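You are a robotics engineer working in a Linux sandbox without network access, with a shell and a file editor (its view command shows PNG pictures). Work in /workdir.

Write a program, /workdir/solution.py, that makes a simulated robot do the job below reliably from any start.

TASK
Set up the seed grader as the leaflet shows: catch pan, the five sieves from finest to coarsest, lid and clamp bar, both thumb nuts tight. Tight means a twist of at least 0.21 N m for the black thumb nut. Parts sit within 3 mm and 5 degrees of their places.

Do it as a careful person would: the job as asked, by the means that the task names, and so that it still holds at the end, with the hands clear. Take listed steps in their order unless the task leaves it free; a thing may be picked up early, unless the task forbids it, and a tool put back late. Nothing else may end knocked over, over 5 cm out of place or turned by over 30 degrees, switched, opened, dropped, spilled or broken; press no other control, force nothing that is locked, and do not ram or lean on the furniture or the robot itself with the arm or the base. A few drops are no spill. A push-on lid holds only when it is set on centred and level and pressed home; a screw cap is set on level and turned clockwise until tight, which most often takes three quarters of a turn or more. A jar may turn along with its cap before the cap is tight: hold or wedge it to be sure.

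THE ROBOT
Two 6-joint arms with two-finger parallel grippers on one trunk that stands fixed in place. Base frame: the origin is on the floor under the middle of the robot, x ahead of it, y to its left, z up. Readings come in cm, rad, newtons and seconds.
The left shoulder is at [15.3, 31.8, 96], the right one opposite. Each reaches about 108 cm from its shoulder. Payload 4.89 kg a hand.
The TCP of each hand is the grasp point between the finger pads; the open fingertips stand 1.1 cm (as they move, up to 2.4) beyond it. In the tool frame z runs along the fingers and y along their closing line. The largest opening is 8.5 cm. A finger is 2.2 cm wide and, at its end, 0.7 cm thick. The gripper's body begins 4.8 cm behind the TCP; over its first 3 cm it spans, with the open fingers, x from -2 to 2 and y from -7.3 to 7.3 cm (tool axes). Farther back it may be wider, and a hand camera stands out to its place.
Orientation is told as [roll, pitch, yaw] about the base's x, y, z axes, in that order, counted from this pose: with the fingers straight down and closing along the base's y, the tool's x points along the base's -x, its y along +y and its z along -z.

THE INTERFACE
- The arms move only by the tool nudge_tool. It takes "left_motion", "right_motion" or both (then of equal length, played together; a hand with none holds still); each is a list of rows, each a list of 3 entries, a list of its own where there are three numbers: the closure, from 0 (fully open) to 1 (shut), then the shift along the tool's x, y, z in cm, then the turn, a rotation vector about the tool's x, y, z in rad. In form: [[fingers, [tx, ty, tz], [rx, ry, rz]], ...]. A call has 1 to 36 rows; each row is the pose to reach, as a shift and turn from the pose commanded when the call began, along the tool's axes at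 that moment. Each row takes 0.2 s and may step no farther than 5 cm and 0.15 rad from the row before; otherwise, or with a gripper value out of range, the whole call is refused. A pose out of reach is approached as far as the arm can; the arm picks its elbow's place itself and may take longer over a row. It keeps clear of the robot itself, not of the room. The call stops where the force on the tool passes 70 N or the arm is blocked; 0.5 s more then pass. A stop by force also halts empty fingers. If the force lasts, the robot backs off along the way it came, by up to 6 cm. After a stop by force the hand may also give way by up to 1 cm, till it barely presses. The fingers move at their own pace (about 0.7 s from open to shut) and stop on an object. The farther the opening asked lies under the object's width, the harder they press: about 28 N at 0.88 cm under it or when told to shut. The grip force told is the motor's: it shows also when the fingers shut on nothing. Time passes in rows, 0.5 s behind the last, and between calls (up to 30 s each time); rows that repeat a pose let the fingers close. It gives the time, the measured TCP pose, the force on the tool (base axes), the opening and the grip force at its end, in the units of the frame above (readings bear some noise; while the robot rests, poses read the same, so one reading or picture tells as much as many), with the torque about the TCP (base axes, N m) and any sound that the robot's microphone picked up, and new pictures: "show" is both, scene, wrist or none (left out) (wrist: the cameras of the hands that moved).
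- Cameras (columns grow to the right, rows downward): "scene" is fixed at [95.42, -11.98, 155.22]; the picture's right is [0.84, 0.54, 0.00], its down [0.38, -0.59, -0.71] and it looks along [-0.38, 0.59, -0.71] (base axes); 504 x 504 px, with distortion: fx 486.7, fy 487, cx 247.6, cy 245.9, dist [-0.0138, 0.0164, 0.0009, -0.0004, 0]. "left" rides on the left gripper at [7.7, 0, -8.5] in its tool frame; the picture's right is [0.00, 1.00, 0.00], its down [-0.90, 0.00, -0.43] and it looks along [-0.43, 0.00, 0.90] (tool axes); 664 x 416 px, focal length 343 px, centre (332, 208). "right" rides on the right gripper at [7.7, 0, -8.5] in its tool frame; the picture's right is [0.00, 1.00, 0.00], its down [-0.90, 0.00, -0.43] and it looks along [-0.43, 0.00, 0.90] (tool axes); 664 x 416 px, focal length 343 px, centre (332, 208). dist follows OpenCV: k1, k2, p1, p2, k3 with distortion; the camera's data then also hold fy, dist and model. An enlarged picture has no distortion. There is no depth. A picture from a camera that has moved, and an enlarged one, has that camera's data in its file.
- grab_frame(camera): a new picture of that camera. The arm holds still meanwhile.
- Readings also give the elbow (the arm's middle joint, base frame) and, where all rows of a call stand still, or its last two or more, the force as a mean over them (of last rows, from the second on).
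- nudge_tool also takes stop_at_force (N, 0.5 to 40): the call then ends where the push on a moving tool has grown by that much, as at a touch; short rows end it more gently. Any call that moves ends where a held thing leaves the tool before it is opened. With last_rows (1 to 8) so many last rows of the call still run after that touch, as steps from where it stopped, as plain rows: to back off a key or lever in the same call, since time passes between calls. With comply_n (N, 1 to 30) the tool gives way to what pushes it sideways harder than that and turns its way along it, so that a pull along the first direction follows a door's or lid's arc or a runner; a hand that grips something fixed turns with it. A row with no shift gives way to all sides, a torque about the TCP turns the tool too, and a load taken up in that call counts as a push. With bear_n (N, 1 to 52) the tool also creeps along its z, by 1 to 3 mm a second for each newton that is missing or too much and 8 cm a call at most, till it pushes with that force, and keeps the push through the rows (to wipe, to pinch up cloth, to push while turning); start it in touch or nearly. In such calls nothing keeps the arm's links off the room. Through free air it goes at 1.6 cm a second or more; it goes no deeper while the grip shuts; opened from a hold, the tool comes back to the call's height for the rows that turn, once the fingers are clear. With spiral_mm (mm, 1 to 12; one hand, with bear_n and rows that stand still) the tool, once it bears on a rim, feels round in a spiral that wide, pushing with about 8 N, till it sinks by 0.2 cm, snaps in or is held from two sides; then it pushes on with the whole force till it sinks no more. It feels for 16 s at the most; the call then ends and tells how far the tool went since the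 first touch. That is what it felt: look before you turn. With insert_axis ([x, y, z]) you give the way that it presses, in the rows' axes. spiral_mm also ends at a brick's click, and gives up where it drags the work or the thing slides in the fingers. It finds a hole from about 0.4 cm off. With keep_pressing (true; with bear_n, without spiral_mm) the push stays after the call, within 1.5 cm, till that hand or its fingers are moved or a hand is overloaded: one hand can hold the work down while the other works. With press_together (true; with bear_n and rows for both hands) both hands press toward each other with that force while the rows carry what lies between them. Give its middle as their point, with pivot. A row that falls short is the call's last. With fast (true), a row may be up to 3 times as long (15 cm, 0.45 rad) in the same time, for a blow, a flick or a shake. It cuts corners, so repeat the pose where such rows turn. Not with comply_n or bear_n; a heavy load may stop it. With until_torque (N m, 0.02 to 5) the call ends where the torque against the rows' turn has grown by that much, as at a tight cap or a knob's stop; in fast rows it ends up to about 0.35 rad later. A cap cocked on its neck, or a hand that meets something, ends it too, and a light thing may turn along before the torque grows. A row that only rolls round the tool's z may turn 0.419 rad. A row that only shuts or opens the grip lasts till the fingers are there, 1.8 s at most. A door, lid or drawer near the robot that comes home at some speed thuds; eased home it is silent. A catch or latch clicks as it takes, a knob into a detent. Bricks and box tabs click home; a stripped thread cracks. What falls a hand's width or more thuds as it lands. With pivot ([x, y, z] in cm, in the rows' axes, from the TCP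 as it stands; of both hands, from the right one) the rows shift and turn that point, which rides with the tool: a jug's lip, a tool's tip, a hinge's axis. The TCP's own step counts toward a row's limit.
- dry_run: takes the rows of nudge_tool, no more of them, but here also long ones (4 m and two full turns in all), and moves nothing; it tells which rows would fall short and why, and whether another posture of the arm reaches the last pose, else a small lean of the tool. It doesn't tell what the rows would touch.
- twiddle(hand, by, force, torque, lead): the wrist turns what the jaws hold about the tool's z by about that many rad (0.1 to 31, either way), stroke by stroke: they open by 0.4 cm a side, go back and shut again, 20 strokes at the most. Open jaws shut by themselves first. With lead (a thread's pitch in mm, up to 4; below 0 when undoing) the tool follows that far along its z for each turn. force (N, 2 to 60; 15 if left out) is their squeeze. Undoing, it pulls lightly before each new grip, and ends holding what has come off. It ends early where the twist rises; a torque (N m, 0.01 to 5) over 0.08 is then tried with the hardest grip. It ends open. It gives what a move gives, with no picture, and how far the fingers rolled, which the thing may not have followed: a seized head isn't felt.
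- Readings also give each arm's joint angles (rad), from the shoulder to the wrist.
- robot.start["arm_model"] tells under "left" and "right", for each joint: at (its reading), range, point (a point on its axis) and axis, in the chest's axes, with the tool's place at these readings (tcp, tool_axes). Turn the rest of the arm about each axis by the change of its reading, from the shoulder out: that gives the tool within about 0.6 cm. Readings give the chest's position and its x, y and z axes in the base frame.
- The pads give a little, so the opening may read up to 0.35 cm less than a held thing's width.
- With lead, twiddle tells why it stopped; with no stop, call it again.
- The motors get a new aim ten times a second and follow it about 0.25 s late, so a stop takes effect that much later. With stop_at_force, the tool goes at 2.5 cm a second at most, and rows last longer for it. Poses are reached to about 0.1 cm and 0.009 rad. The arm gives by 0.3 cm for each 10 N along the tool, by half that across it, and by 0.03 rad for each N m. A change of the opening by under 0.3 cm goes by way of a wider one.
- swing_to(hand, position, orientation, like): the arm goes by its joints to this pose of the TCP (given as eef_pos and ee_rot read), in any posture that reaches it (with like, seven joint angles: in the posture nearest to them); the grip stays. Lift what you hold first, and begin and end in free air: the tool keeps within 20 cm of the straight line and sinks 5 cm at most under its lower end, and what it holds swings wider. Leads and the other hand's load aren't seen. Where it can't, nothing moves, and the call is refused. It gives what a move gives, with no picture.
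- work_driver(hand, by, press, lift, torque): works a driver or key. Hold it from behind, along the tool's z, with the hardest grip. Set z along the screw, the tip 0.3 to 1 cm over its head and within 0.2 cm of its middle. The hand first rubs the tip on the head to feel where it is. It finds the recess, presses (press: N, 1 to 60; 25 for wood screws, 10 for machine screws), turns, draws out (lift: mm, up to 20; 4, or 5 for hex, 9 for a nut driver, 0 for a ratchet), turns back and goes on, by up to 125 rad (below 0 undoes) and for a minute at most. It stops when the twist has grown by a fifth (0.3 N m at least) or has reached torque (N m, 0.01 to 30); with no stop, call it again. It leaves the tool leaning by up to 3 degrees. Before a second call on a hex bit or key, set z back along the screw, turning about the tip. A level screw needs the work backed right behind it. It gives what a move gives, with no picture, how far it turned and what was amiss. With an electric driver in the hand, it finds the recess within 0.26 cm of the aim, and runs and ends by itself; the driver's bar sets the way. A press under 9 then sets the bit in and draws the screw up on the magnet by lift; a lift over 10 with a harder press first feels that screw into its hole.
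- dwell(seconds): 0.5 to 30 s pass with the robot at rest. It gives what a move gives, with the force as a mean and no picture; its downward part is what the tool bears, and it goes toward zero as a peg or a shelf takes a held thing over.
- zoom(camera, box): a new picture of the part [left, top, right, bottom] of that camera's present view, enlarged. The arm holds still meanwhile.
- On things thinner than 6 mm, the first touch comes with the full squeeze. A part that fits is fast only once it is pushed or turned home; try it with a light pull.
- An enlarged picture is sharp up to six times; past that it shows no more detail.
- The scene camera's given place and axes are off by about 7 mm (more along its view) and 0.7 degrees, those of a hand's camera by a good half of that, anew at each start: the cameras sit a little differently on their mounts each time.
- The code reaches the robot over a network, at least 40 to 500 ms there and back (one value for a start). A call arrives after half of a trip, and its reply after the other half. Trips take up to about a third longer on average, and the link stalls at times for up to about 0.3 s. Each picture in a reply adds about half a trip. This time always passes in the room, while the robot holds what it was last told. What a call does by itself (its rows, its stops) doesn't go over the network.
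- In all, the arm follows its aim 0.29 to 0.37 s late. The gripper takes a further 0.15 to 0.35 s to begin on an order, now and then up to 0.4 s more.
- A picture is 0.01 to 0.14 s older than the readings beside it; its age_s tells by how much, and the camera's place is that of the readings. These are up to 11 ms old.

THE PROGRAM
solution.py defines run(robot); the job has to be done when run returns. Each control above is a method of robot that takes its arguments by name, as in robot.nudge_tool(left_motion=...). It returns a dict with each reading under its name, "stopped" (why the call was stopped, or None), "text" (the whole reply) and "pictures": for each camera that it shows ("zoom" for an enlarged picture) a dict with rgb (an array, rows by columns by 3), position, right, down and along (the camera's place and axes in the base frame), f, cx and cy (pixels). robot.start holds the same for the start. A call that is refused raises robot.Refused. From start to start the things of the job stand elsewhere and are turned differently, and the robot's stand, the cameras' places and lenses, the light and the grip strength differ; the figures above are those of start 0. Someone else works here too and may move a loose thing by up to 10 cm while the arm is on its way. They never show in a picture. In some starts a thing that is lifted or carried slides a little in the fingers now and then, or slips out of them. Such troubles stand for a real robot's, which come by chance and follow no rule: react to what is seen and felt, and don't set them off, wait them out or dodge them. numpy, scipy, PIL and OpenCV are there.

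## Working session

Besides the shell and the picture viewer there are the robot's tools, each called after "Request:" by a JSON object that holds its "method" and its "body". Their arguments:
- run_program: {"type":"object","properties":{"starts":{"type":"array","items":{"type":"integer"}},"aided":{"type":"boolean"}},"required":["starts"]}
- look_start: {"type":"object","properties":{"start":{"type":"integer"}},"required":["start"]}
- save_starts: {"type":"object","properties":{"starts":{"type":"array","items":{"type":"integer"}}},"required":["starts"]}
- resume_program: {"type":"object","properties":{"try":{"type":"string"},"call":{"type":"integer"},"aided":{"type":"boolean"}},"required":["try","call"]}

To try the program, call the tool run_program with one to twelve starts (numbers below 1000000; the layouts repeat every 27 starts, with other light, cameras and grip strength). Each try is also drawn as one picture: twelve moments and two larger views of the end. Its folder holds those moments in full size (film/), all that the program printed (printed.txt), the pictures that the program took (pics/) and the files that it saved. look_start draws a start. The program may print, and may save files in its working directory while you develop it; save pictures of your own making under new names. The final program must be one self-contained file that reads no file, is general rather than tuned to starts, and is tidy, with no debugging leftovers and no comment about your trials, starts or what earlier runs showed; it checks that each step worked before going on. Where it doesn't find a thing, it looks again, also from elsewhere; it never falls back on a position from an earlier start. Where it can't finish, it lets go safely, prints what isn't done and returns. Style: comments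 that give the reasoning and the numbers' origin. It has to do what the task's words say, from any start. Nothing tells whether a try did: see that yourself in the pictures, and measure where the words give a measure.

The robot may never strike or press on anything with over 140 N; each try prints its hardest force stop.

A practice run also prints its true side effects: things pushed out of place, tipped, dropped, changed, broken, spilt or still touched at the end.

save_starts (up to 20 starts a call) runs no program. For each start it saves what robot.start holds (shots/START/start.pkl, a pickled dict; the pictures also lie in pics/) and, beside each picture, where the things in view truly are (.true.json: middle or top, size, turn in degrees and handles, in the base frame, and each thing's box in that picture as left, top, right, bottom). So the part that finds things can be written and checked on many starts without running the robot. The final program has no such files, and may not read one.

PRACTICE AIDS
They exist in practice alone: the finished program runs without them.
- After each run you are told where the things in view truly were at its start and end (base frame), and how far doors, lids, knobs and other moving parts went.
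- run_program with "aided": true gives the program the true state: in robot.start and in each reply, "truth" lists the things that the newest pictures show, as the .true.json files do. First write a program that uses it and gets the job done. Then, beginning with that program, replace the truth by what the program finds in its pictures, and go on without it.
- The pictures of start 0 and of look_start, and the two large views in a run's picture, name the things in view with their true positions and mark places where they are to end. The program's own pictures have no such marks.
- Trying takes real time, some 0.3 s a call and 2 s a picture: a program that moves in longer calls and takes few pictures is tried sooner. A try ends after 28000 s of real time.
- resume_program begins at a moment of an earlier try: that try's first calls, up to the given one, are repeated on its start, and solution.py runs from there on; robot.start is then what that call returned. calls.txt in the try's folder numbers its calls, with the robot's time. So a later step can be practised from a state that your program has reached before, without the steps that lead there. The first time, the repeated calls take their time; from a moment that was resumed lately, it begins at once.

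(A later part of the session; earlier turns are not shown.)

```bash
cd /workdir; cat src/30_hand.py src/40_plan.py
```

```text
# ------------------------------------------------------------------------------------------
# Moving one hand
# ------------------------------------------------------------------------------------------
# A part in the fingers: the middle of its underside and its axes, in the tool frame.
Load = namedtuple('Load', 'name at axes')

# How a part is held: by which hand, at what pitch, and how far the TCP is ahead of and above the
# middle of its underside.  A cant leans the hand sideways too, pads and all.
Grip = namedtuple('Grip', 'side pitch offset height cant', defaults=[0.0])


class Slip(Trouble):
    def __init__(self, name, at):
        super().__init__(f'the {name} slipped out of the fingers')
        self.name, self.at = name, at


class Hand:
    """One arm.  Rows count from the commanded pose, so that pose is kept in `aim`.

    The true pose strays from the aim while the arm moves: by 0.05 cm when it creeps, by up to
    0.5 cm when it is quick.  So every move that has to be exact ends in slow rows.
    """

    def __init__(self, robot, side):
        self.robot, self.side = robot, side
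        self.reply = robot.start
        self.aim = self.pose
        self.opening = FULL_GAP
        self.load = None

    def read(self, name):
        return np.array(self.reply[f'{self.side}_{name}'], float)

    @property
    def pose(self):
        pose = np.concatenate([self.read('eef_pos'), self.read('ee_rot')])
        pose[5] = posture(self.side, pose).yaw[0]
        return pose

    @property
    def gap(self):
        return float(self.read('finger_gap'))

    def balls(self):
        """The gripper and what it holds, in the tool frame."""
        if self.load is None:
            return gripper_balls(self.opening)
        shape = PARTS[self.load.name].shape
        return np.vstack([gripper_balls(shape.width), part_balls(shape, *self.load[1:])])

    def note_load(self, name, at, axes):
        tool = tool_axes(self.pose)
        self.load = Load(name, (at - self.pose[:3]) @ tool, tool.T @ axes)

    def load_at(self, pose):
        """Where the load is, and its axes, with the hand at that pose."""
        return pose[:3] + tool_axes(pose) @ self.load.at, tool_axes(pose) @ self.load.axes

    def bringing(self, at, yaw):
        """The pose that has the load level at `at`."""
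        up = FINGERS_DOWN @ self.load.axes[:, 2]
        pose = np.array([0, 0, 0, 0, -np.arctan2(up[0], up[2]), yaw])
        return shifted(pose, at - self.load_at(pose)[0])

    def grip(self):
        pose = self.bringing(np.zeros(3), 0.0)
        return Grip(self.side, pose[4], pose[0], pose[2])

    def play(self, poses, **options):
        """Runs the poses as rows; tells why the robot stopped early, or None."""
        # A call takes 36 rows, and a rotation vector flips at half a turn.
        calls = np.ceil(max(len(poses) / 36, abs(poses[-1][5] - self.aim[5]) / 2.8))
        for part in np.array_split(np.array(poses), calls):
            axes = tool_axes(self.aim)
            shifts = (part[:, :3] - self.aim[:3]) @ axes
            turns = Rotation.from_matrix(axes.T @ tool_axes(part)).as_rotvec()
            closure = float(np.clip(1 - self.opening / FULL_GAP, 0, 1))
            rows = [[closure, shift.tolist(), turn.tolist()] for shift, turn in zip(shifts, turns)]
            self.reply = self.robot.nudge_tool(**{f'{self.side}_motion': rows}, **options)
            why = self.reply['stopped']
            if why is None and norm((self.pose - part[-1]) * POSE_WEIGHTS) > 2:
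                why = 'short of its goal'
            if why is None:
                self.aim = part[-1].copy()
            elif "row's line" in why:
                # After a stop that was asked for, the aim is that point of the way which the
                # tool got to.  After any other it is the measured pose.
                ends = np.vstack([self.aim, part])
                way = np.linspace(ends[:-1], ends[1:], 100).reshape(-1, 6)
                self.aim = way[norm((way - self.pose) * POSE_WEIGHTS).argmin()]
            else:
                self.aim = self.pose
            if self.load and self.gap < PARTS[self.load.name].shape.width - 0.5:
                slip, self.load = Slip(self.load.name, self.load_at(self.pose)[0]), None
                raise slip
            if why:
                return why
        return None

    def rest(self, rows=1):
        self.play([self.aim] * rows)

    def twist(self):
        """How hard the hand turns what it holds, clockwise seen from above, in N m."""
        return self.read('wrist_torque')[2]

    def ease(self):
        """Gives way till nothing pushes; the arm yields 0.015 cm to the newton, 0.03 lengthwise."""
        if norm(self.read('force')) > 2:
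            self.rest(2)
            tool = tool_axes(self.aim)
            give = tool @ (self.read('mean force') @ tool * (0.015, 0.015, 0.03))
            self.play([shifted(self.aim, give.clip(-0.5, 0.5))])

    def fingers(self, opening):
        self.opening = min(opening, FULL_GAP)
        self.rest()

    def glide(self, goal):
        """A quick straight move through free air that starts and ends gently."""
        count = len(between(self.aim, goal, 1.9, 0.085)) + 1
        eased = (1 - np.cos(np.linspace(0, np.pi, count + 1)[1:])) / 2
        why = self.play(self.aim + eased[:, None] * (goal - self.aim))
        if why:
            raise Trouble(f'the {self.side} arm was {why}')

    def creep(self, goal, force, step=0.4, turn=0.06):
        """A slow straight move that ends at a push of `force`; tells whether it did."""
        if self.play(between(self.aim, goal, step, turn), stop_at_force=force):
            return True
        # The commanded pose is never told, so the record of it would drift without this.
        self.aim = (self.aim + self.pose) / 2
        return False

    def creep_to_height(self, height, force, step=0.4):
        return self.creep(shifted(self.aim, (height - self.aim[2]) * UP), force, step)


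# ------------------------------------------------------------------------------------------
# The bench as far as it is known, and how to take hold of what lies on it
# ------------------------------------------------------------------------------------------
# Where a part lies or is to go: the middle of its underside, and its heading.
Place = namedtuple('Place', 'at yaw')

# Below -30 degrees the camera, then under the hand, would sweep things off the bench.
PITCHES = np.radians([-30, -25, -20, *range(-16, 17, 2), 20, 25, 30, 35, 40, 45, 50])
CANT = 0.21                     # at more, the higher pad would pass over the 1.2 cm bar


def open_gap(shape):
    """Opening for taking a part or letting it go: 0.7 cm to spare a side, if there is that."""
    return min(shape.width + 1.4, FULL_GAP)


def grip_height(shape, pitch):
    """The TCP's height above a part's underside that puts the pads' lowest corner at `low`."""
    return shape.low + fingertip(shape.width) * np.cos(pitch) + 0.95 * abs(np.sin(pitch))


def holding(at, pitch, offset, height, cant, yaw):
    """Poses of a hand that holds a part level at `at`."""
    pitch, offset, height, cant, yaw = np.broadcast_arrays(pitch, offset, height, cant, yaw)
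    up = np.cos(cant)[..., None] * UP + np.sin(cant)[..., None] * heading(yaw - np.pi / 2)
    tcp = at + offset[..., None] * heading(yaw) + height[..., None] * up
    turns = Rotation.from_euler('yxz', np.stack([pitch, cant, yaw], -1).reshape(-1, 3))
    return np.concatenate([tcp, turns.as_euler('xyz').reshape(tcp.shape)], -1)


def yaws_at(shape, place, step):
    """The pads must lie along the bar's sides; round parts may be taken from any side."""
    if shape is BAR:
        return place.yaw + np.array([0, np.pi])
    return np.radians(np.arange(0, 360, step))


def merits(room, side, shape, poses, lifts):
    """How good these holding poses are: mostly their clearance, up to 1.5 cm.

    The hand also has to rise from them by each of `lifts`.  A stretched arm and a wrist near
    its stop count against a pose, as they leave no room for corrections.
    """
    flat = poses.reshape(-1, 6)
    merit = np.full(len(flat), 1.5)
    for lift in lifts:
        good = merit > 0
        if good.any():
            merit[good] = np.minimum(merit[good], room.clearance(
                side, shifted(flat[good], lift * UP), gripper_balls(open_gap(shape))))
    arm = posture(side, shifted(flat, max(lifts) * UP))
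    ease = (1 - 0.12 * np.clip(2.5 - arm.spare, 0, 3) - 0.01 * abs(arm.roll)
            - 0.5 * np.maximum(abs(arm.roll) - 2.6, 0) - 0.1 * abs(flat[:, 4]))
    return np.where(merit > 0, merit * ease, -1.0).reshape(poses.shape[:-1])


def longest_stroke(merit):
    """Count and last index of the longest run of usable yaws, which go once round."""
    best, run = (0, 0), 0
    for index, usable in enumerate(np.tile(merit > 0.45, 2)):
        run = run + 1 if usable else 0
        best = max(best, (min(run, len(merit)), index % len(merit)))
    return best


class Site:
    """A place to take a part from or to bring it to, with the room that a hand has there.

    depth: how far the part goes into a rim or down a rod; lifts: the lowest and highest that the
    hand gets there, counted from its holding pose; step: degrees between the yaws tried.
    """

    def __init__(self, room, shape, place, depth, lifts, step, screwed=False):
        self.room, self.shape, self.place, self.depth = room, shape, place, depth
        self.lifts, self.step, self.screwed = lifts, step, screwed

    def rate(self, grips):
        """The merit of each grip at its best yaw; a nut also needs a good stroke to be turned."""
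        yaws = yaws_at(self.shape, self.place, self.step)
        result = np.zeros(len(grips))
        for side in SIDES:
            mine = [i for i, grip in enumerate(grips) if grip.side == side]
            if not mine:
                continue
            numbers = np.array([grips[i][1:] for i in mine])
            poses = holding(self.place.at, *numbers.T[..., None], yaws)
            merit = merits(self.room, side, self.shape, poses, self.lifts)
            result[mine] = merit.max(1)
            if self.screwed:
                stroke = np.array([longest_stroke(row)[0] - 1 for row in merit]) * self.step
                result[mine] = np.minimum(stroke / 115, 1) * 1.5 - 0.5 * abs(poses[:, 0, 4])
        return result

    def options(self, grip):
        poses = holding(self.place.at, *grip[1:], yaws_at(self.shape, self.place, 2))
        poses[:, 5] = posture(grip.side, poses).yaw
        return poses, merits(self.room, grip.side, self.shape, poses, self.lifts)

    def pose(self, grip, near_yaw):
        """The best holding pose for this grip; of equally good ones that nearest `near_yaw`."""
        poses, merit = self.options(grip)
        best = (merit - 0.02 * abs(poses[:, 5] - near_yaw)).argmax()
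        if merit[best] <= 0:
            raise Trouble(f'the {grip.side} hand has no room at {self.place.at.round(1)}')
        return poses[best]

    def stroke(self, grip):
        """The pose from which a nut can be turned clockwise farthest, and how far that is."""
        poses, merit = self.options(grip)
        count, last = longest_stroke(merit)
        if count < 15:
            raise Trouble(f'the {grip.side} hand has no room to turn the nut')
        whole = np.radians(2 * (count - 1))
        angle = min(whole, 4.0)
        return poses[last] - (0, 0, 0, 0, 0, (whole - angle) / 2), angle


def grips_for(shape, sides):
    offsets = (-3.0, 0.0, 3.0) if shape is BAR else (0.0,)
    return [Grip(side, pitch, offset, grip_height(shape, pitch))
            for side in sides for pitch in PITCHES for offset in offsets]


def best_grip(grips, here, there):
    """Merit and grip that suit two sites best, given their ratings.

    Off its middle the bar is held less surely.  With the camera under a leaning hand, the held
    part is seen edge on.
    """
    merit = 0.85 * np.minimum(here, there) + 0.15 * np.maximum(here, there)
    merit -= [0.06 * abs(grip.offset) + 0.5 * max(-0.25 - grip.pitch, 0) for grip in grips]
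    merit[np.minimum(here, there) <= 0] = -np.inf
    return merit.max(), grips[merit.argmax()]


class Bench:
    """Where everything is, as last seen."""

    def __init__(self):
        self.stand = None           # Place
        self.loose = {}             # name: Place, of the parts that lie on the bench
        self.fitted = {}            # name: height of the underside, of the parts on the stand
        self.tall = []              # the box round the leaflet, once it is found
        self.area = []              # outline of where things were found: surely bench top

    def rod(self, which):
        return self.stand.at * (1, 1, 0) + which * ROD_OFFSET * heading(self.stand.yaw)

    def seat(self, name):
        """Where the part is, or is to be put, on the stand."""
        part = PARTS[name]
        return Place(self.rod(part.rod) + self.fitted.get(name, part.level) * UP, self.stand.yaw)

    def room(self, without=(), stack=True):
        room = Room()
        if not len(self.area):      # before the first look the leaflet may be anywhere
            room.add_cylinder((0, 0), 200.0, TABLE + LEAFLET_HEIGHT)
        if self.stand is None:
            return room
        # The pads come within 0.95 cm of the base by design; 0.5 cm less keeps that from
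        # hiding how near they are to the rods.
        room.add_block(*self.stand, BASE_HALF, BASE_TOP if stack else BASE_TOP - 0.5)
        for which in (-1, 1):
            room.add_cylinder(self.rod(which), ROD_RADIUS, ROD_TOP - THREAD_LENGTH)
            if which not in without:
                room.add_cylinder(self.rod(which), THREAD_RADIUS, ROD_TOP)
        places = dict(self.loose)
        if stack:
            places.update({name: self.seat(name) for name in self.fitted})
        for name, (at, yaw) in places.items():
            shape = PARTS[name].shape
            if name in without:
                continue
            if shape is BAR:
                room.add_block(at, yaw, BAR_HALF, at[2] + shape.height, at[2])
            else:
                room.add_cylinder(at, shape.radius, at[2] + shape.height, at[2])
        for box in self.tall:
            room.add_box(*box)
        return room

    def widen_area(self):
        points = [*self.area, *(place.at[:2] for place in (self.stand, *self.loose.values()))]
        self.area = cv2.convexHull(np.float32(points))[:, 0].astype(float)

    def inset(self, points):
        """How far within the known bench area the points lie."""
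        edges = np.roll(self.area, -1, 0) - self.area
        inward = unit(np.stack([-edges[:, 1], edges[:, 0]], -1))
        return (points[..., :2] @ inward.T - dot(self.area, inward)).min(-1)

    def carrying_toll(self, points):
        """A part is best carried low and over the bench, where a slip does least harm."""
        return 1 + (points[..., 2] - CRUISE).clip(0) / 10 + (-self.inset(points)).clip(0, 6)

    def site_on_bench(self, name, place, step=4):
        return Site(self.room([name]), PARTS[name].shape, place, 0.0, (0, LOOK_LIFT), step)

    def site_on_stand(self, name):
        part, seat = PARTS[name], self.seat(name)
        depth = ROD_TOP - part.level if part.shape in (BAR, NUT) else NESTING
        if part.shape is not NUT:
            return Site(self.room([name], stack=False), part.shape, seat, depth,
                        (0, depth + HOVER), 2)
        screwed = name in self.fitted
        return Site(self.room([part.rod, name, 'clamp bar']), NUT, seat, depth,
                    (screwed * (NUT_HOME - seat.at[2]), depth + HOVER), 6, screwed)

    def site_for(self, name, spot):
        return self.site_on_bench(name, spot) if spot else self.site_on_stand(name)

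    def free_spots(self, name):
        """Up to 14 places, well apart, where the part could be put down with room round it."""
        low, high = self.area.min(0), self.area.max(0)
        points = grid(np.arange(low[0], high[0]), np.arange(low[1], high[1]), [TABLE])
        space = np.minimum(self.room([name]).distance(points) - PARTS[name].shape.radius, 5)
        space = np.minimum(space, self.inset(points)) - 0.02 * norm(points - self.stand.at)
        spots = []
        while len(spots) < 14 and space.max() > 0.5:
            spots.append(points[space.argmax()])
            space[norm(points - spots[-1]) < 5] = 0
        yaws = np.arange(6) * np.pi / 6 if PARTS[name].shape is BAR else [0.0]
        return [Place(at, yaw) for at in spots for yaw in yaws]

    def plan_drag(self, name, grips, least):
        """A canted grip and a spot to drag the part to, both of more merit than `least`, or None.

        Close beside or behind the stand only a canted hand has room.  Its hold is too poor for
        lifting, but 6 cm along the bench bring the part out into the open.
        """
        shape, (at, yaw) = PARTS[name].shape, self.loose[name]
        site = self.site_on_bench(name, self.loose[name], 2)
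        # The cant brings the lower fingertip 0.4 cm down; a dragged bar may be held at its end.
        canted = [Grip(side, pitch, 2 * offset, height + max(0.6 - shape.low, 0.15), cant)
                  for side, pitch, offset, height, _ in grips for cant in (-CANT, CANT)]
        merit = site.rate(canted)
        if merit.max() <= least:
            return None
        grip, best = canted[merit.argmax()], None
        pose, wall = site.pose(grip, 0.0), part_balls(shape, at, turned(yaw * UP))[:, :3]
        for way in heading(np.arange(12) * np.pi / 6):
            shifts = np.arange(7)[:, None] * way
            rooms = (site.room.distance(wall + shifts[:, None]).min(1),
                     site.room.clearance(grip.side, shifted(pose, shifts),
                                         gripper_balls(open_gap(shape))))
            if all(room.min() > min(room[0] - 0.05, 1.0) for room in rooms):
                spot = Place(at + shifts[-1], yaw)
                merit = self.site_on_bench(name, spot, 16).rate(grips).max()
                if merit > least:
                    least, best = merit, (grip, spot)
        return best

    def plan(self, name, sides, relay_cost):
        """The grip for the part's next move, and a spot to put it down at, if it needs one.

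        Where no grip suits both its place on the bench and its seat, the part goes to a spot
        from which it can be taken anew, by the other hand or at another pitch.
        """
        grips = grips_for(PARTS[name].shape, sides)
        start = self.loose[name]
        here = self.site_on_bench(name, start).rate(grips)
        drag = here.max() < 0.4 and self.plan_drag(name, grips, max(here.max(), 0))
        if drag:
            return drag
        there = self.site_on_stand(name).rate(grips)
        merit, grip = best_grip(grips, here, there)
        best = (merit, grip, None)
        bound = min(best_grip(grips, site, np.full(len(grips), 1.5))[0] for site in (here, there))
        if merit < bound - relay_cost:
            for spot in self.free_spots(name):
                midway = self.site_on_bench(name, spot, 16).rate(grips)
                first, grip = best_grip(grips, here, midway)
                second = best_grip(grips, midway, there)[0]
                detour = (norm(spot.at - start.at) + norm(spot.at - self.stand.at)
                          - norm(start.at - self.stand.at))
                merit = 0.9 * min(first, second) + 0.1 * max(first, second)
                merit -= relay_cost + 0.003 * detour
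                if min(first, second) > 0 and merit > best[0]:
                    best = (merit, grip, spot)
        if best[0] == -np.inf:
            raise Trouble(f'no hand can get at the {name}')
        return best[1:]
```

```bash
cd /workdir; cat src/50_see.py src/60_find.py
```

```text
# ------------------------------------------------------------------------------------------
# Measuring in pictures: the known edges of a part are laid onto the edges that a picture shows
# ------------------------------------------------------------------------------------------
class View:
    """A picture without distortion, its camera, and what the robot hides of it."""

    def __init__(self, camera, picture, body, mount):
        self.camera, self.rgb = camera, np.asarray(picture['rgb'], np.float32)
        # cx and cy count from the picture's corner, OpenCV from the first pixel's middle.
        self.f, self.centre = picture['f'], np.array([picture['cx'], picture['cy']]) - 0.5
        self.given = np.array([picture[key] for key in ('position', 'right', 'down', 'along')])
        self.body, self.blurs = body, {}
        self.remount(mount)

    def remount(self, mount):
        """Corrects the camera's given place by a shift and a turn in its own axes."""
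        self.eye = self.given[0] + mount[:3] @ self.given[1:]
        self.axes = turned(mount[3:]).T @ self.given[1:]
        self.cover = None

    def hide(self, more):
        """Counts more balls among what blocks the view."""
        self.body, self.cover = np.vstack([self.body, *more]), None

    def depth(self, points):
        return np.maximum((points - self.eye) @ self.axes[2], 0.1)

    def project(self, points):
        across = (points - self.eye) @ self.axes[:2].T
        return self.centre + self.f * across / self.depth(points)[..., None]

    def rays(self, pixels):
        return unit((pixels - self.centre) / self.f @ self.axes[:2] + self.axes[2])

    def shows(self, points):
        """Which of the points lie in the picture and not behind the robot."""
        if self.cover is None:
            self.cover = np.full(self.rgb.shape[:2], 1e3, np.float32)
            depth = self.depth(self.body[:, :3])
            rim = heading(np.arange(12) * np.pi / 6) @ self.axes
            for ball, far in sorted(zip(self.body, depth), key=lambda pair: -pair[1]):
                if far > ball[3] + 1:
                    outline = self.project(ball[:3] + (ball[3] + 0.15) * rim)
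                    cv2.fillConvexPoly(self.cover, outline.astype(np.int32), far - ball[3])
        pixels = np.array(self.project(points), np.float32, ndmin=3)
        cover = cv2.remap(self.cover, pixels, None, cv2.INTER_NEAREST)
        return cover.reshape(points.shape[:-1]) > self.depth(points)

    def sample(self, pixels, blur=0.0):
        """The colours at a table of pixels, from the picture blurred by about that many."""
        level = max(round(2 * np.log2(max(blur, 0.1))), -2)
        if level not in self.blurs:
            self.blurs[level] = cv2.GaussianBlur((self.rgb / 255) ** 2.2, None, 2 ** (level / 2))
        return cv2.remap(self.blurs[level], np.float32(pixels), None, cv2.INTER_LINEAR,
                         borderMode=cv2.BORDER_REPLICATE)


def circle(radius, height, count, x=0.0):
    """An edge, as rows of a point and the way it runs there: anticlockwise seen from above."""
    angles = (np.arange(count) + 0.5) * 2 * np.pi / count
    return np.stack([radius * heading(angles) + (x, 0, height), heading(angles + np.pi / 2)], 1)


def line(start, end, count):
    points = np.linspace(start, end, 2 * count + 1)[1::2]
    return np.stack([points, np.tile(unit(points[1] - points[0]), (count, 1))], 1)


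def oblong(half, height, counts):
    corners = [(sx * half[0], sy * half[1], height)
               for sx, sy in ((-1, -1), (1, -1), (1, 1), (-1, 1), (-1, -1))]
    return np.vstack([line(corners[i], corners[i + 1], counts[i % 2]) for i in range(4)])


def facing(edge, eye, sign=1):
    """That part of an edge whose wall faces the eye, or with sign -1 faces away."""
    return edge[sign * dot(np.cross(edge[:, 1], UP), eye - edge[:, 0]) > 0]


def rounded(core, radius, eye):
    """The outline of a rod or a rounded edge, given its core."""
    aside = unit(np.cross(core[:, 1], eye - core[:, 0]))
    return np.stack([core[:, 0] + radius * aside, core[:, 1]], 1)


def edges_of(shape, eye):
    """The edges of a part that show from `eye`, both in the part's own frame."""
    if shape is DISH:
        edges = [circle(3.9, 3.2, 60), circle(3.7, 3.2, 48), facing(circle(3.9, 0.6, 36), eye)]
    elif shape is LID:
        edges = [circle(3.9, 0.8, 60), facing(circle(1.38, 2.3, 36), eye, -1),
                 facing(circle(1.4, 0.9, 36), eye)]
    elif shape is NUT:
        edges = [circle(1.4, 1.9, 36), circle(0.41, 1.9, 20), facing(circle(1.5, 0.6, 20), eye)]
    elif shape is BAR:
        edges = [oblong(np.subtract(BAR_HALF, 0.03), 1.2, (24, 8))]
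        edges += [circle(0.5, 1.2, 16, x) for x in (-ROD_OFFSET, ROD_OFFSET)]
    else:
        edges = [circle(radius, 5.0, 48) for radius in (3.63, 4.3)]
        core = np.subtract(BASE_HALF, 0.45)
        edges += [rounded(facing(oblong(core, 3.95, (16, 10)), eye, -1), 0.45, eye),
                  rounded(facing(oblong(core, 0.45, (16, 10)), eye), 0.45, eye)]
        for x in (-ROD_OFFSET, ROD_OFFSET):
            foot, neck = (x, 0, 12.0), (x, 0, 22.0)
            edges += [rounded(line(*ends, 8), ROD_RADIUS, eye) for ends in ((foot, neck), (neck, foot))]
            edges += [circle(0.33, ROD_TOP - TABLE, 12, x)]
    return edges


# A part's place and axes as one picture has them.  support: how well the picture bears the
# edges out, 0 for clutter and near 1 at best; points, normals, pixels: the edges as found.
Sighting = namedtuple('Sighting', 'at axes support view points normals pixels')

# Steps in hue count double: shadows, wood grain and wire mesh change only the brightness.
COLOUR_AXES = np.float32([[1, 1, 1], [2.4, -2.4, 0], [1.4, 1.4, -2.8]]).T / 3
FAINT = 0.06                    # a slope, as a share of the brightness, that counts as half an edge


def trace(view, shape, at, axes):
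    """The edge points in view: in the part's frame, as pixels, and their normals there."""
    edges = np.vstack(edges_of(shape, (view.eye - at) @ axes))
    seen = view.shows(at + edges[:, 0] @ axes.T)
    local, ways = edges[seen, 0], edges[seen, 1]
    pixels = view.project(at + local @ axes.T)
    along = unit(view.project(at + (local + 0.01 * ways) @ axes.T) - pixels)
    return local, pixels, along[:, ::-1] * (1, -1), seen.mean()


def slopes(view, pixels, normals, offsets, blur):
    """How steeply the colour changes across and along the edges, at offsets across them."""
    centres = pixels[:, None] + offsets[:, None] * normals[:, None]
    across = max(blur, 0.6) * normals[:, None]
    along = 1.5 * across[..., ::-1] * (1, -1)
    a, b, c, d = (view.sample(centres + i * across + j * along, blur) @ COLOUR_AXES
                  for i in (-1, 1) for j in (-1, 1))
    brightness = (a + b + c + d)[..., 0].mean(1, keepdims=True) + 0.1
    return norm(a + b - c - d) / brightness, norm(a - b + c - d) / brightness / 1.5


def agreement(across, along):
    """1 on a clear edge that runs as it should, -1 on one that crosses it, 0 on none."""
    return (across ** 2 - along ** 2) / (across ** 2 + along ** 2 + FAINT ** 2)


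def fit(view, shape, at, axes, freedoms):
    """Lays a part's edges onto the picture; None if too little of it is in view.

    Each of `freedoms` is a shift and a turn by which the part may lie off `at` and `axes`, either
    way.  All their combinations are tried on ever finer grids, since the nearest edge is often
    the wrong one; least squares then give the last fraction of a pixel.
    """
    freedoms = np.array(freedoms, float)
    trials = grid(*[np.linspace(-1, 1, 13)] * len(freedoms))
    gone, span = np.zeros(len(freedoms)), np.inf        # span: pixels searched either way
    while True:
        local, pixels, normals, share = trace(view, shape, at, axes)
        if share < (0.3 if shape is STAND else 0.45):       # a stack hides the stand's ring
            return None
        arms = local @ axes.T
        rates = np.stack([dot(view.project(at + arms + 0.01 * (way[:3] + np.cross(way[3:], arms)))
                              - pixels, normals) for way in freedoms], 1) / 0.01
        _, gains, mixes = np.linalg.svd(rates / np.sqrt(len(rates)), full_matrices=False)
        span = min(span / 3, gains[0])
        if span > 1.8:
            # What hardly shows, as a move along the line of sight, stays open till it does.
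            moves = trials * (span / np.maximum(gains, span)) @ mixes
            moves = moves[abs(gone + moves).max(1) < 1.2]
            step = max(span / 12, 0.3)
            index = np.rint(moves @ rates.T / step).astype(int)
            most = abs(index).max()
            merit = agreement(*slopes(view, pixels, normals, step * np.arange(-most, most + 1),
                                      span / 9))
            move = moves[merit[np.arange(len(pixels)), index + most].sum(1).argmax()]
        else:
            offsets = np.linspace(-1.6, 1.6, 33)
            across, along = slopes(view, pixels, normals, offsets, 0.7)
            peaks = np.arange(len(pixels)), across.argmax(1)
            found, merit = offsets[peaks[1]], agreement(across[peaks], along[peaks])
            good = (abs(found) < 1.55) & (merit > 0.3)
            move = np.zeros(len(freedoms))
            for _ in range(4):
                weighted = rates.T * good * merit / (1 + ((rates @ move - found) / 0.6) ** 2)
                move = np.linalg.solve(weighted @ rates + np.eye(len(move)), weighted @ found)
        gone = gone + move
        at, axes = at + move @ freedoms[:, :3], turned(move @ freedoms[:, 3:]) @ axes
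        if span <= 1.8:
            support = (merit / (1 + (rates @ move - found) ** 4)).mean()
            return Sighting(at, axes, support, view, local[good], normals[good],
                            (pixels + found[:, None] * normals)[good])


def on_bench(shape, reach):
    """The freedoms of a part that lies flat, somewhere within `reach`."""
    ways = np.diag([reach, reach, 0, 0, 0, reach / 8])
    return ways[[0, 1, 5] if shape in (BAR, STAND) else [0, 1]]


def place_of(sighting):
    return Place(sighting.at, np.arctan2(sighting.axes[1, 0], sighting.axes[0, 0]))


def reconcile(sightings):
    """The cameras' mounts that make their pictures agree, and the places that follow.

    `sightings` lists, for each name, that thing as seen from different places.
    """
    views = {seen.view for row in sightings.values() for seen in row}
    cameras = sorted({view.camera for view in views})
    # The stated errors of the mounts: 0.7 cm and 0.7 degrees, a good half of that on a hand.
    errors = np.outer([1 if camera == 'scene' else 0.55 for camera in cameras],
                      np.repeat([0.7, 0.012], 3)).ravel()

    def unpack(values):
        places = [Place(np.array([x, y, TABLE]), yaw)
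                  for x, y, yaw in values[len(errors):].reshape(-1, 3)]
        return dict(zip(cameras, values[:len(errors)].reshape(-1, 6))), dict(zip(sightings, places))

    def misfits(values):
        mounts, places = unpack(values)
        result = [values[:len(errors)] / errors]
        for view in views:
            view.remount(mounts[view.camera])
        for name, row in sightings.items():
            at, yaw = places[name]
            result.append([(yaw - place_of(row[0]).yaw) / 0.02])    # round parts show no yaw
            axes = turned(yaw * UP)
            for seen in row:
                way = np.sign(seen.axes[:, 0] @ axes[:, 0])         # both ends look alike
                pixels = seen.view.project(at + seen.points * (way, way, 1) @ axes.T)
                result.append(dot(pixels - seen.pixels, seen.normals))
        return np.concatenate(result)

    values = np.concatenate([0 * errors] + [(*row[0].at[:2], place_of(row[0]).yaw)
                                            for row in sightings.values()])
    for pixels in (3.0, 0.4):           # misfits beyond these count for less
        values = least_squares(misfits, values, x_scale='jac', loss='soft_l1', f_scale=pixels,
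                               max_nfev=10).x
    misfits(values)
    return unpack(values)


# ------------------------------------------------------------------------------------------
# Finding things in pictures
# ------------------------------------------------------------------------------------------
MAP_STEP = 0.25                 # cm to a pixel of the maps that are searched

# The support below which a sighting is clutter.  Shapes are sought in this order, as the
# stand's ring and the lid could pass for a dish, and the lid's knob for a nut.
LEAST_SUPPORT = {STAND: 0.42, LID: 0.66, BAR: 0.57, DISH: 0.42, NUT: 0.58}
HUES = {'red sieve': 6, 'orange sieve': 25, 'yellow sieve': 45, 'green sieve': 117,
        'blue sieve': 217}
GREY = 0.27                     # steel that mirrors the bench stays below this saturation


def likely_places(view, shape, middle, reach):
    """Places within `reach` of `middle` where the picture has edges like the part's top face.

    The picture is redrawn as a map at the height of that face, where its outline has the same
    size all over.  Edge directions are doubled, so it's all one which side is the brighter.
    """
    height = 0.8 if shape is LID else shape.height
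    steps = np.arange(-reach - shape.radius, reach + shape.radius, MAP_STEP)
    points = grid(middle[0] + steps, middle[1] + steps, [TABLE + height])
    points = points.reshape(len(steps), len(steps), 3)
    blur = 0.4 * MAP_STEP * view.f / norm(view.eye - middle)
    colours = np.sqrt(view.sample(view.project(points), blur)) @ COLOUR_AXES
    dx, dy = (cv2.Sobel(colours, -1, *order) for order in ((0, 1), (1, 0)))
    weight = view.shows(points) / (dot(dx, dx) + dot(dy, dy) + 0.02)
    field = [(dot(dx, dx) - dot(dy, dy)) * weight, 2 * dot(dx, dy) * weight]

    edges = np.vstack(edges_of(shape, 100 * UP))
    edges = edges[abs(edges[:, 0, 2] - height) < 0.1]
    size = int(shape.radius / MAP_STEP) + 2
    yaws = np.radians(np.arange(0, 180, 4 if shape is BAR else 180))
    matches = []
    for yaw in yaws:
        at, way = (edges @ turned(yaw * UP).T).transpose(1, 2, 0)
        cells = tuple(np.rint(at[:2] / MAP_STEP).astype(int) + size)
        matches.append(0)
        for part, values in zip(field, (way[1] ** 2 - way[0] ** 2, -2 * way[0] * way[1])):
            kernel = np.zeros((2 * size + 1,) * 2, np.float32)
            np.add.at(kernel, cells, values / len(edges))
            matches[-1] += cv2.filter2D(part, -1, kernel)
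    match, which = np.max(matches, 0), np.argmax(matches, 0)
    peaks = np.argwhere((match == cv2.dilate(match, np.ones((9, 9)))) & (match > 0.45))
    peaks = sorted(map(tuple, peaks), key=lambda cell: -match[cell])[:5 if shape is STAND else 14]
    turns = np.radians(np.arange(0, 180, 10 if shape is STAND else 180))
    return [Place(points[cell] - height * UP, yaws[which[cell]] + turn)
            for cell in peaks for turn in turns]


def colour_of(seen, radius, height):
    """Median hue (degrees), saturation and brightness on a circle about a part's axis."""
    points = seen.at + circle(radius, height, 36)[:, 0] @ seen.axes.T
    points = points[seen.view.shows(points) | ~seen.view.shows(points).any()]
    colours = seen.view.sample(seen.view.project(points)[None])[0] ** (1 / 2.2) + 1e-3
    brightness = colours.max(1, keepdims=True)
    middle = np.median(colours / brightness, 0) * np.median(brightness)
    return cv2.cvtColor(np.float32([[middle]]), cv2.COLOR_RGB2HSV)[0, 0]


def kind_of(shape, seen, rigour=1.0):
    """What a sighting shows, if its edges and colours are right for that shape; else None."""
    if seen is None or seen.support < rigour * LEAST_SUPPORT[shape]:
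        return None
    if shape is DISH:
        hue, saturation, _ = colour_of(seen, 3.7, 2.2)
        if saturation < GREY:
            return 'catch pan'
        return min(HUES, key=lambda name: abs(wrap(hue - HUES[name], 360)))
    if shape is LID:                    # a dark knob on a white plate
        plate, knob = colour_of(seen, 3.2, 0.8), colour_of(seen, 0.9, 2.4)
        return 'lid' if plate[1] < GREY and knob[2] < 0.88 * plate[2] else None
    if shape is NUT:                    # black, with a still darker hole
        hole, top = colour_of(seen, 0.15, 1.9), colour_of(seen, 1.0, 1.9)
        return 'nut' if top[1] < GREY and hole[2] < 0.7 * top[2] else None
    return 'clamp bar' if shape is BAR else 'stand'


def kind(name):
    """The two nuts look alike."""
    return 'nut' if name.endswith('nut') else name


def spot_in_view(view):
    """The middle of the part of the bench that a view takes in, and that part's radius."""
    ray = view.rays(np.array(view.rgb.shape[1::-1]) / 2)
    distance = (view.eye[2] - TABLE) / max(-ray[2], 0.3)
    return view.eye + distance * ray, min(0.65 * distance * view.rgb.shape[1] / view.f, 45.0)


def confirm(view, name, place, reach):
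    """The sighting of a thing near where it is known to lie, or None."""
    shape = shape_of(name)
    seen = fit(view, shape, place.at, turned(place.yaw * UP), on_bench(shape, reach))
    return seen if kind_of(shape, seen, 0.75) == kind(name) else None


def identify(view):
    """Kind and sighting of each thing that the view shows on the bench."""
    found = []
    for shape in LEAST_SUPPORT:
        fits = [fit(view, shape, at, turned(yaw * UP), on_bench(shape, 0.7))
                for at, yaw in likely_places(view, shape, *spot_in_view(view))]
        for seen in sorted(filter(None, fits), key=lambda seen: -seen.support):
            what = kind_of(shape, seen)
            if what and not any(overlap(what, seen.at, other, place_of(sighting))
                                for other, sighting in found):
                found.append((what, seen))
    return found


def overlap(name, at, other, place):
    """Whether a thing at `at` would have its middle within another, or the other way round."""
    away = abs((at - place.at) @ turned(place.yaw * UP))[:2]
    if shape_of(other) in (BAR, STAND):
        return (away < (BAR_HALF if shape_of(other) is BAR else BASE_HALF)).all()
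    return norm(away) < min(max(shape_of(name).radius, shape_of(other).radius), DISH.radius)


def shape_of(name):
    return {'stand': STAND, 'nut': NUT}.get(name) or PARTS[name].shape


def printed_points(views):
    """Points well above the bench that two of the views share, triangulated from features."""
    sift, features = cv2.SIFT_create(contrastThreshold=0.02), []
    for view in views:
        keys, codes = sift.detectAndCompute(np.uint8(view.rgb.mean(2)), None)
        if len(keys) > 1:
            features.append((view.eye, view.rays(cv2.KeyPoint_convert(keys)), codes))
    points = []
    for (a, a_rays, a_codes), (b, b_rays, b_codes) in combinations(features, 2):
        for best, second in cv2.BFMatcher().knnMatch(a_codes, b_codes, k=2):
            u, v = a_rays[best.queryIdx], b_rays[best.trainIdx]
            if best.distance < 0.85 * second.distance and u @ v < 0.99 and norm(a - b) > 5:
                s, t = np.linalg.lstsq(np.column_stack([u, -v]), b - a, rcond=None)[0]
                # The cameras' directions are good to about a degree.
                if min(s, t) > 14 and norm(a + s * u - b - t * v) < 0.015 * max(s, t):
                    points.append((t * (a + s * u) + s * (b + t * v)) / (s + t))
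    points = np.reshape(points, (-1, 3))
    return points[(points[:, 2] > TABLE + 1) & (points[:, 2] < TABLE + LEAFLET_HEIGHT)]


def find_leaflet(views):
    """A box round the leaflet: the leaning sheet on which most of the points lie, or None."""
    points = printed_points(views) - TABLE * UP
    if len(points) < 25:
        return None
    best = (0,)
    for back in heading(np.radians(np.arange(360))):
        feet = points @ back - points[:, 2] * np.tan(LEAFLET_LEAN)
        votes = np.exp(-(feet - feet[:, None]) ** 2).sum(1)
        if votes.max() > best[0]:
            best = (votes.max(), back, feet, feet[votes.argmax()])
    votes, back, feet, foot = best
    if votes < 20:
        return None
    along = np.cross(back, UP)
    spread = points[abs(feet - foot) < 1.2] @ along
    middles = np.median(spread) + np.arange(-20, 20.5, 0.5)
    counts = (abs(spread - middles[:, None]) < LEAFLET_WIDTH / 2).sum(1)
    middles = middles[counts >= counts.max() - 1]       # all that the points leave open
    slope = np.cos(LEAFLET_LEAN) * UP + np.sin(LEAFLET_LEAN) * back
    axes = np.column_stack([along, np.cross(slope, along), slope])
    length = LEAFLET_HEIGHT / np.cos(LEAFLET_LEAN)
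    # The box reaches from 0.5 cm before the sheet to 14 cm behind it, where its prop stands.
    centre = TABLE * UP + foot * back + axes @ (middles.mean(), 6.75, length / 2)
    return centre, axes, ((LEAFLET_WIDTH + np.ptp(middles)) / 2, 7.25, length / 2 + 0.5)
```

```bash
cd /workdir; cat src/70_eyes.py
```

```text
# ------------------------------------------------------------------------------------------
# Keeping track of the bench
# ------------------------------------------------------------------------------------------
SPREAD = 60.0                   # parts are sought this far from the stand; no arm gets farther
CLOSE_UP_SUPPORT = 0.33         # enough to know a part by, where it is expected
CAMERA = np.array([7.7, 0.0, -8.5])                     # in the tool frame
GAZE = np.array([-np.sin(0.3), 0.0, np.cos(0.3)])       # the middle of what the fingers leave free


def viewpoints(room, side, target, distance, lowest, count):
    """Free poses with the TCP above `lowest` that look at `target`, from sides well apart."""
    poses = grid([0], [0], [0], [0], np.radians(np.arange(-30, 51, 5)),
                 np.radians(np.arange(0, 360, 10)))
    poses[:, :3] = target - tool_axes(poses) @ (CAMERA + distance * GAZE)
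    poses[:, 2] = np.maximum(poses[:, 2], lowest)
    poses = poses[room.clearance(side, poses, gripper_balls(FULL_GAP)) > OPEN_AIR]
    if not len(poses):
        return []
    poses[:, 5] = posture(side, poses).yaw
    spread = min(np.ptp(poses[:, 5]), 3.6) / max(count - 1, 1)
    wanted = np.mean([poses[:, 5].min(), poses[:, 5].max()])
    wanted = wanted + spread * (np.arange(count) - (count - 1) / 2)
    return [poses[(abs(poses[:, 5] - yaw) + abs(poses[:, 4])).argmin()] for yaw in wanted]


def best_agreed(sightings):
    """The sightings round the place that has most support, the nearest camera's first.

    Before its mount is measured, the scene camera may put a thing 4 cm off.
    """
    groups = [[other for other in sightings if norm(other.at - seen.at) < 4.5]
              for seen in sightings]
    group = max(groups, key=lambda group: sum(seen.support ** 2 for seen in group), default=[])
    return sorted(group, key=lambda seen: norm(seen.view.eye - seen.at))


class Eyes:
    """Takes pictures and enters what they show in the bench's record."""

    def __init__(self, robot, hands, bench):
        self.robot, self.hands, self.bench = robot, hands, bench
        self.mounts = {}            # camera: its shift and turn from the given place

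    def view(self, camera, box=None):
        if box is None:
            picture = self.robot.grab_frame(camera=camera)['pictures'][camera]
        else:
            picture = self.robot.zoom(camera=camera, box=box)['pictures']['zoom']
        arms = [robot_balls(side, hand.aim, gripper_balls(min(round(hand.gap, 1), FULL_GAP)))
                for side, hand in self.hands.items()]
        body = np.vstack([np.column_stack([centres[0], radii]) for centres, radii in arms])
        return View(camera, picture, body, self.mounts.get(camera, np.zeros(6)))

    def hide_stack(self, view):
        """Counts the parts on the stand among what blocks the view."""
        seats = {name: self.bench.seat(name) for name in self.bench.fitted}
        view.hide([part_balls(shape_of(name), at, turned(yaw * UP))
                   for name, (at, yaw) in seats.items()])

    def scene_views(self):
        """The scene in four overlapping enlargements, which are sharper and undistorted."""
        height, width = self.robot.start['pictures']['scene']['rgb'].shape[:2]
        return [self.view('scene', [x * width // 9, y * height // 9,
                                    (x + 5) * width // 9, (y + 5) * height // 9])
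                for x in (0, 4) for y in (0, 4)]

    def on_the_bench(self):
        """The names of the parts that ought to lie on the bench."""
        held = [hand.load.name for hand in self.hands.values() if hand.load]
        return [name for name in PARTS if name not in self.bench.fitted and name not in held]

    def believable(self, name, seen):
        """False for a part that would be in the stand, far off, or drawn on the leaflet."""
        stand = self.bench.stand
        for centre, axes, half in self.bench.tall:
            sight = (np.linspace(seen.view.eye, seen.at, 60) - centre) @ axes
            if (abs(sight) < half).all(1).any():
                return False
        return norm(seen.at - stand.at) < SPREAD and not overlap(name, seen.at, 'stand', stand)

    def take_stock(self, views, found):
        """Works out the cameras' mounts and all places from the things found in the views."""
        sightings = {'stand': best_agreed([seen for what, seen in found if what == 'stand'])}
        self.bench.stand = place_of(sightings['stand'][0])
        for name in self.on_the_bench():
            taken = {other: place_of(row[0]) for other, row in sightings.items() if row}
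            sightings[name] = best_agreed([
                seen for what, seen in found if what == kind(name) and self.believable(name, seen)
                and all(norm(seen.at - place.at) > 4.5 for other, place in taken.items()
                        if kind(other) == what)])
        for reach in (1.0, 0.4, None):
            mounts, places = reconcile({name: row for name, row in sightings.items() if row})
            if reach:
                sightings = {name: list(filter(None, (confirm(view, name, place, reach)
                                                      for view in views)))
                             for name, place in places.items()}
                if not sightings['stand']:
                    raise Trouble('the pictures disagree on where the stand is')
        self.mounts.update(mounts)
        self.bench.stand, self.bench.loose = places.pop('stand'), places
        if not self.bench.tall:
            self.bench.tall = list(filter(None, [find_leaflet(views)]))
        for name in list(places):
            if not any(self.believable(name, seen) for seen in sightings[name]):
                del places[name]
        self.bench.widen_area()

    def notice(self, view):
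        """Enters the parts that a view shows, moved or not, and gives their names."""
        loose, shown = self.bench.loose, []
        self.hide_stack(view)
        for name, place in loose.items():
            seen = confirm(view, name, place, 0.7)
            if seen:
                loose[name] = place_of(seen)
                shown.append(name)
        for what, seen in identify(view):
            names = [name for name in self.on_the_bench()
                     if kind(name) == what and name not in shown]
            if names and self.believable(what, seen) and not any(
                    overlap(what, seen.at, other, loose[other]) for other in shown):
                # Of two nuts it is the one that lay near, or else the one that is missing.
                name = min(names, key=lambda n: norm(loose[n].at - seen.at) if n in loose else 12)
                loose[name] = place_of(seen)
                shown.append(name)
        return shown

    def take_in_hand(self, hand, name, place):
        """Notes how the fingers have shut on a part that still stands; False if it isn't there.

        Its height is known at this moment, so one picture tells the rest to 0.05 cm.
        """
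        shape = shape_of(name)
        axes = turned(hand.aim[5] * UP)
        seen = fit(self.view(hand.side), shape, place.at, axes, on_bench(shape, 0.6))
        if seen is None or seen.support < CLOSE_UP_SUPPORT:
            return False
        hand.note_load(name, seen.at, axes)
        return True

    def load_has_slid(self, hand):
        """Sees whether the load has slid or tipped between the pads, and if so notes how.

        From so near, a move along the line of sight is only known to 0.2 cm.  So the record
        stands unless the picture clearly speaks against it.
        """
        name, shape = hand.load.name, shape_of(hand.load.name)
        view, (at, axes) = self.view(hand.side), hand.load_at(hand.pose)
        ways = np.kron(np.eye(2), turned(hand.aim[5] * UP).T)[[0, 1, 2, 4]]
        fits = [fit(view, shape, at, axes, ways * np.array(reach)[:, None])
                for reach in ((0.1, 0.12, 0.1, 0.015), (0.5, 0.12, 1.3, 0.25))]
        still, slid = (seen.support if seen else 0 for seen in fits)
        if max(still, slid) < CLOSE_UP_SUPPORT:
            raise Trouble(f'the {name} does not show in the fingers as it should')
        if slid < still + 0.1:
            return False
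        hand.note_load(name, fits[1].at, fits[1].axes)
        return True

    def off_its_seat(self, view, name):
        """How far a part on the stand is seen to be from its seat; None if it doesn't show.

        The stand isn't fixed, so its place is checked in the same picture.  Once the stack hides
        it, the bar on its rods tells where it is.
        """
        bench = self.bench

        def sighting(shape, place):
            seen = fit(view, shape, place.at, turned(place.yaw * UP), on_bench(shape, 0.7))
            return place_of(seen) if seen and seen.support > CLOSE_UP_SUPPORT else None

        part = sighting(shape_of(name), bench.seat(name))
        if 'clamp bar' in bench.fitted:
            stand, doubt = sighting(BAR, bench.seat('clamp bar')), 0.25
        else:
            self.hide_stack(view)
            stand, doubt = sighting(STAND, bench.stand), 0.2
        if stand and (norm((stand.at - bench.stand.at)[:2])
                      + ROD_OFFSET * abs(wrap(stand.yaw - bench.stand.yaw))) > doubt:
            bench.stand = Place(np.append(stand.at[:2], TABLE), stand.yaw)
        return part and norm(part.at - bench.seat(name).at)
```

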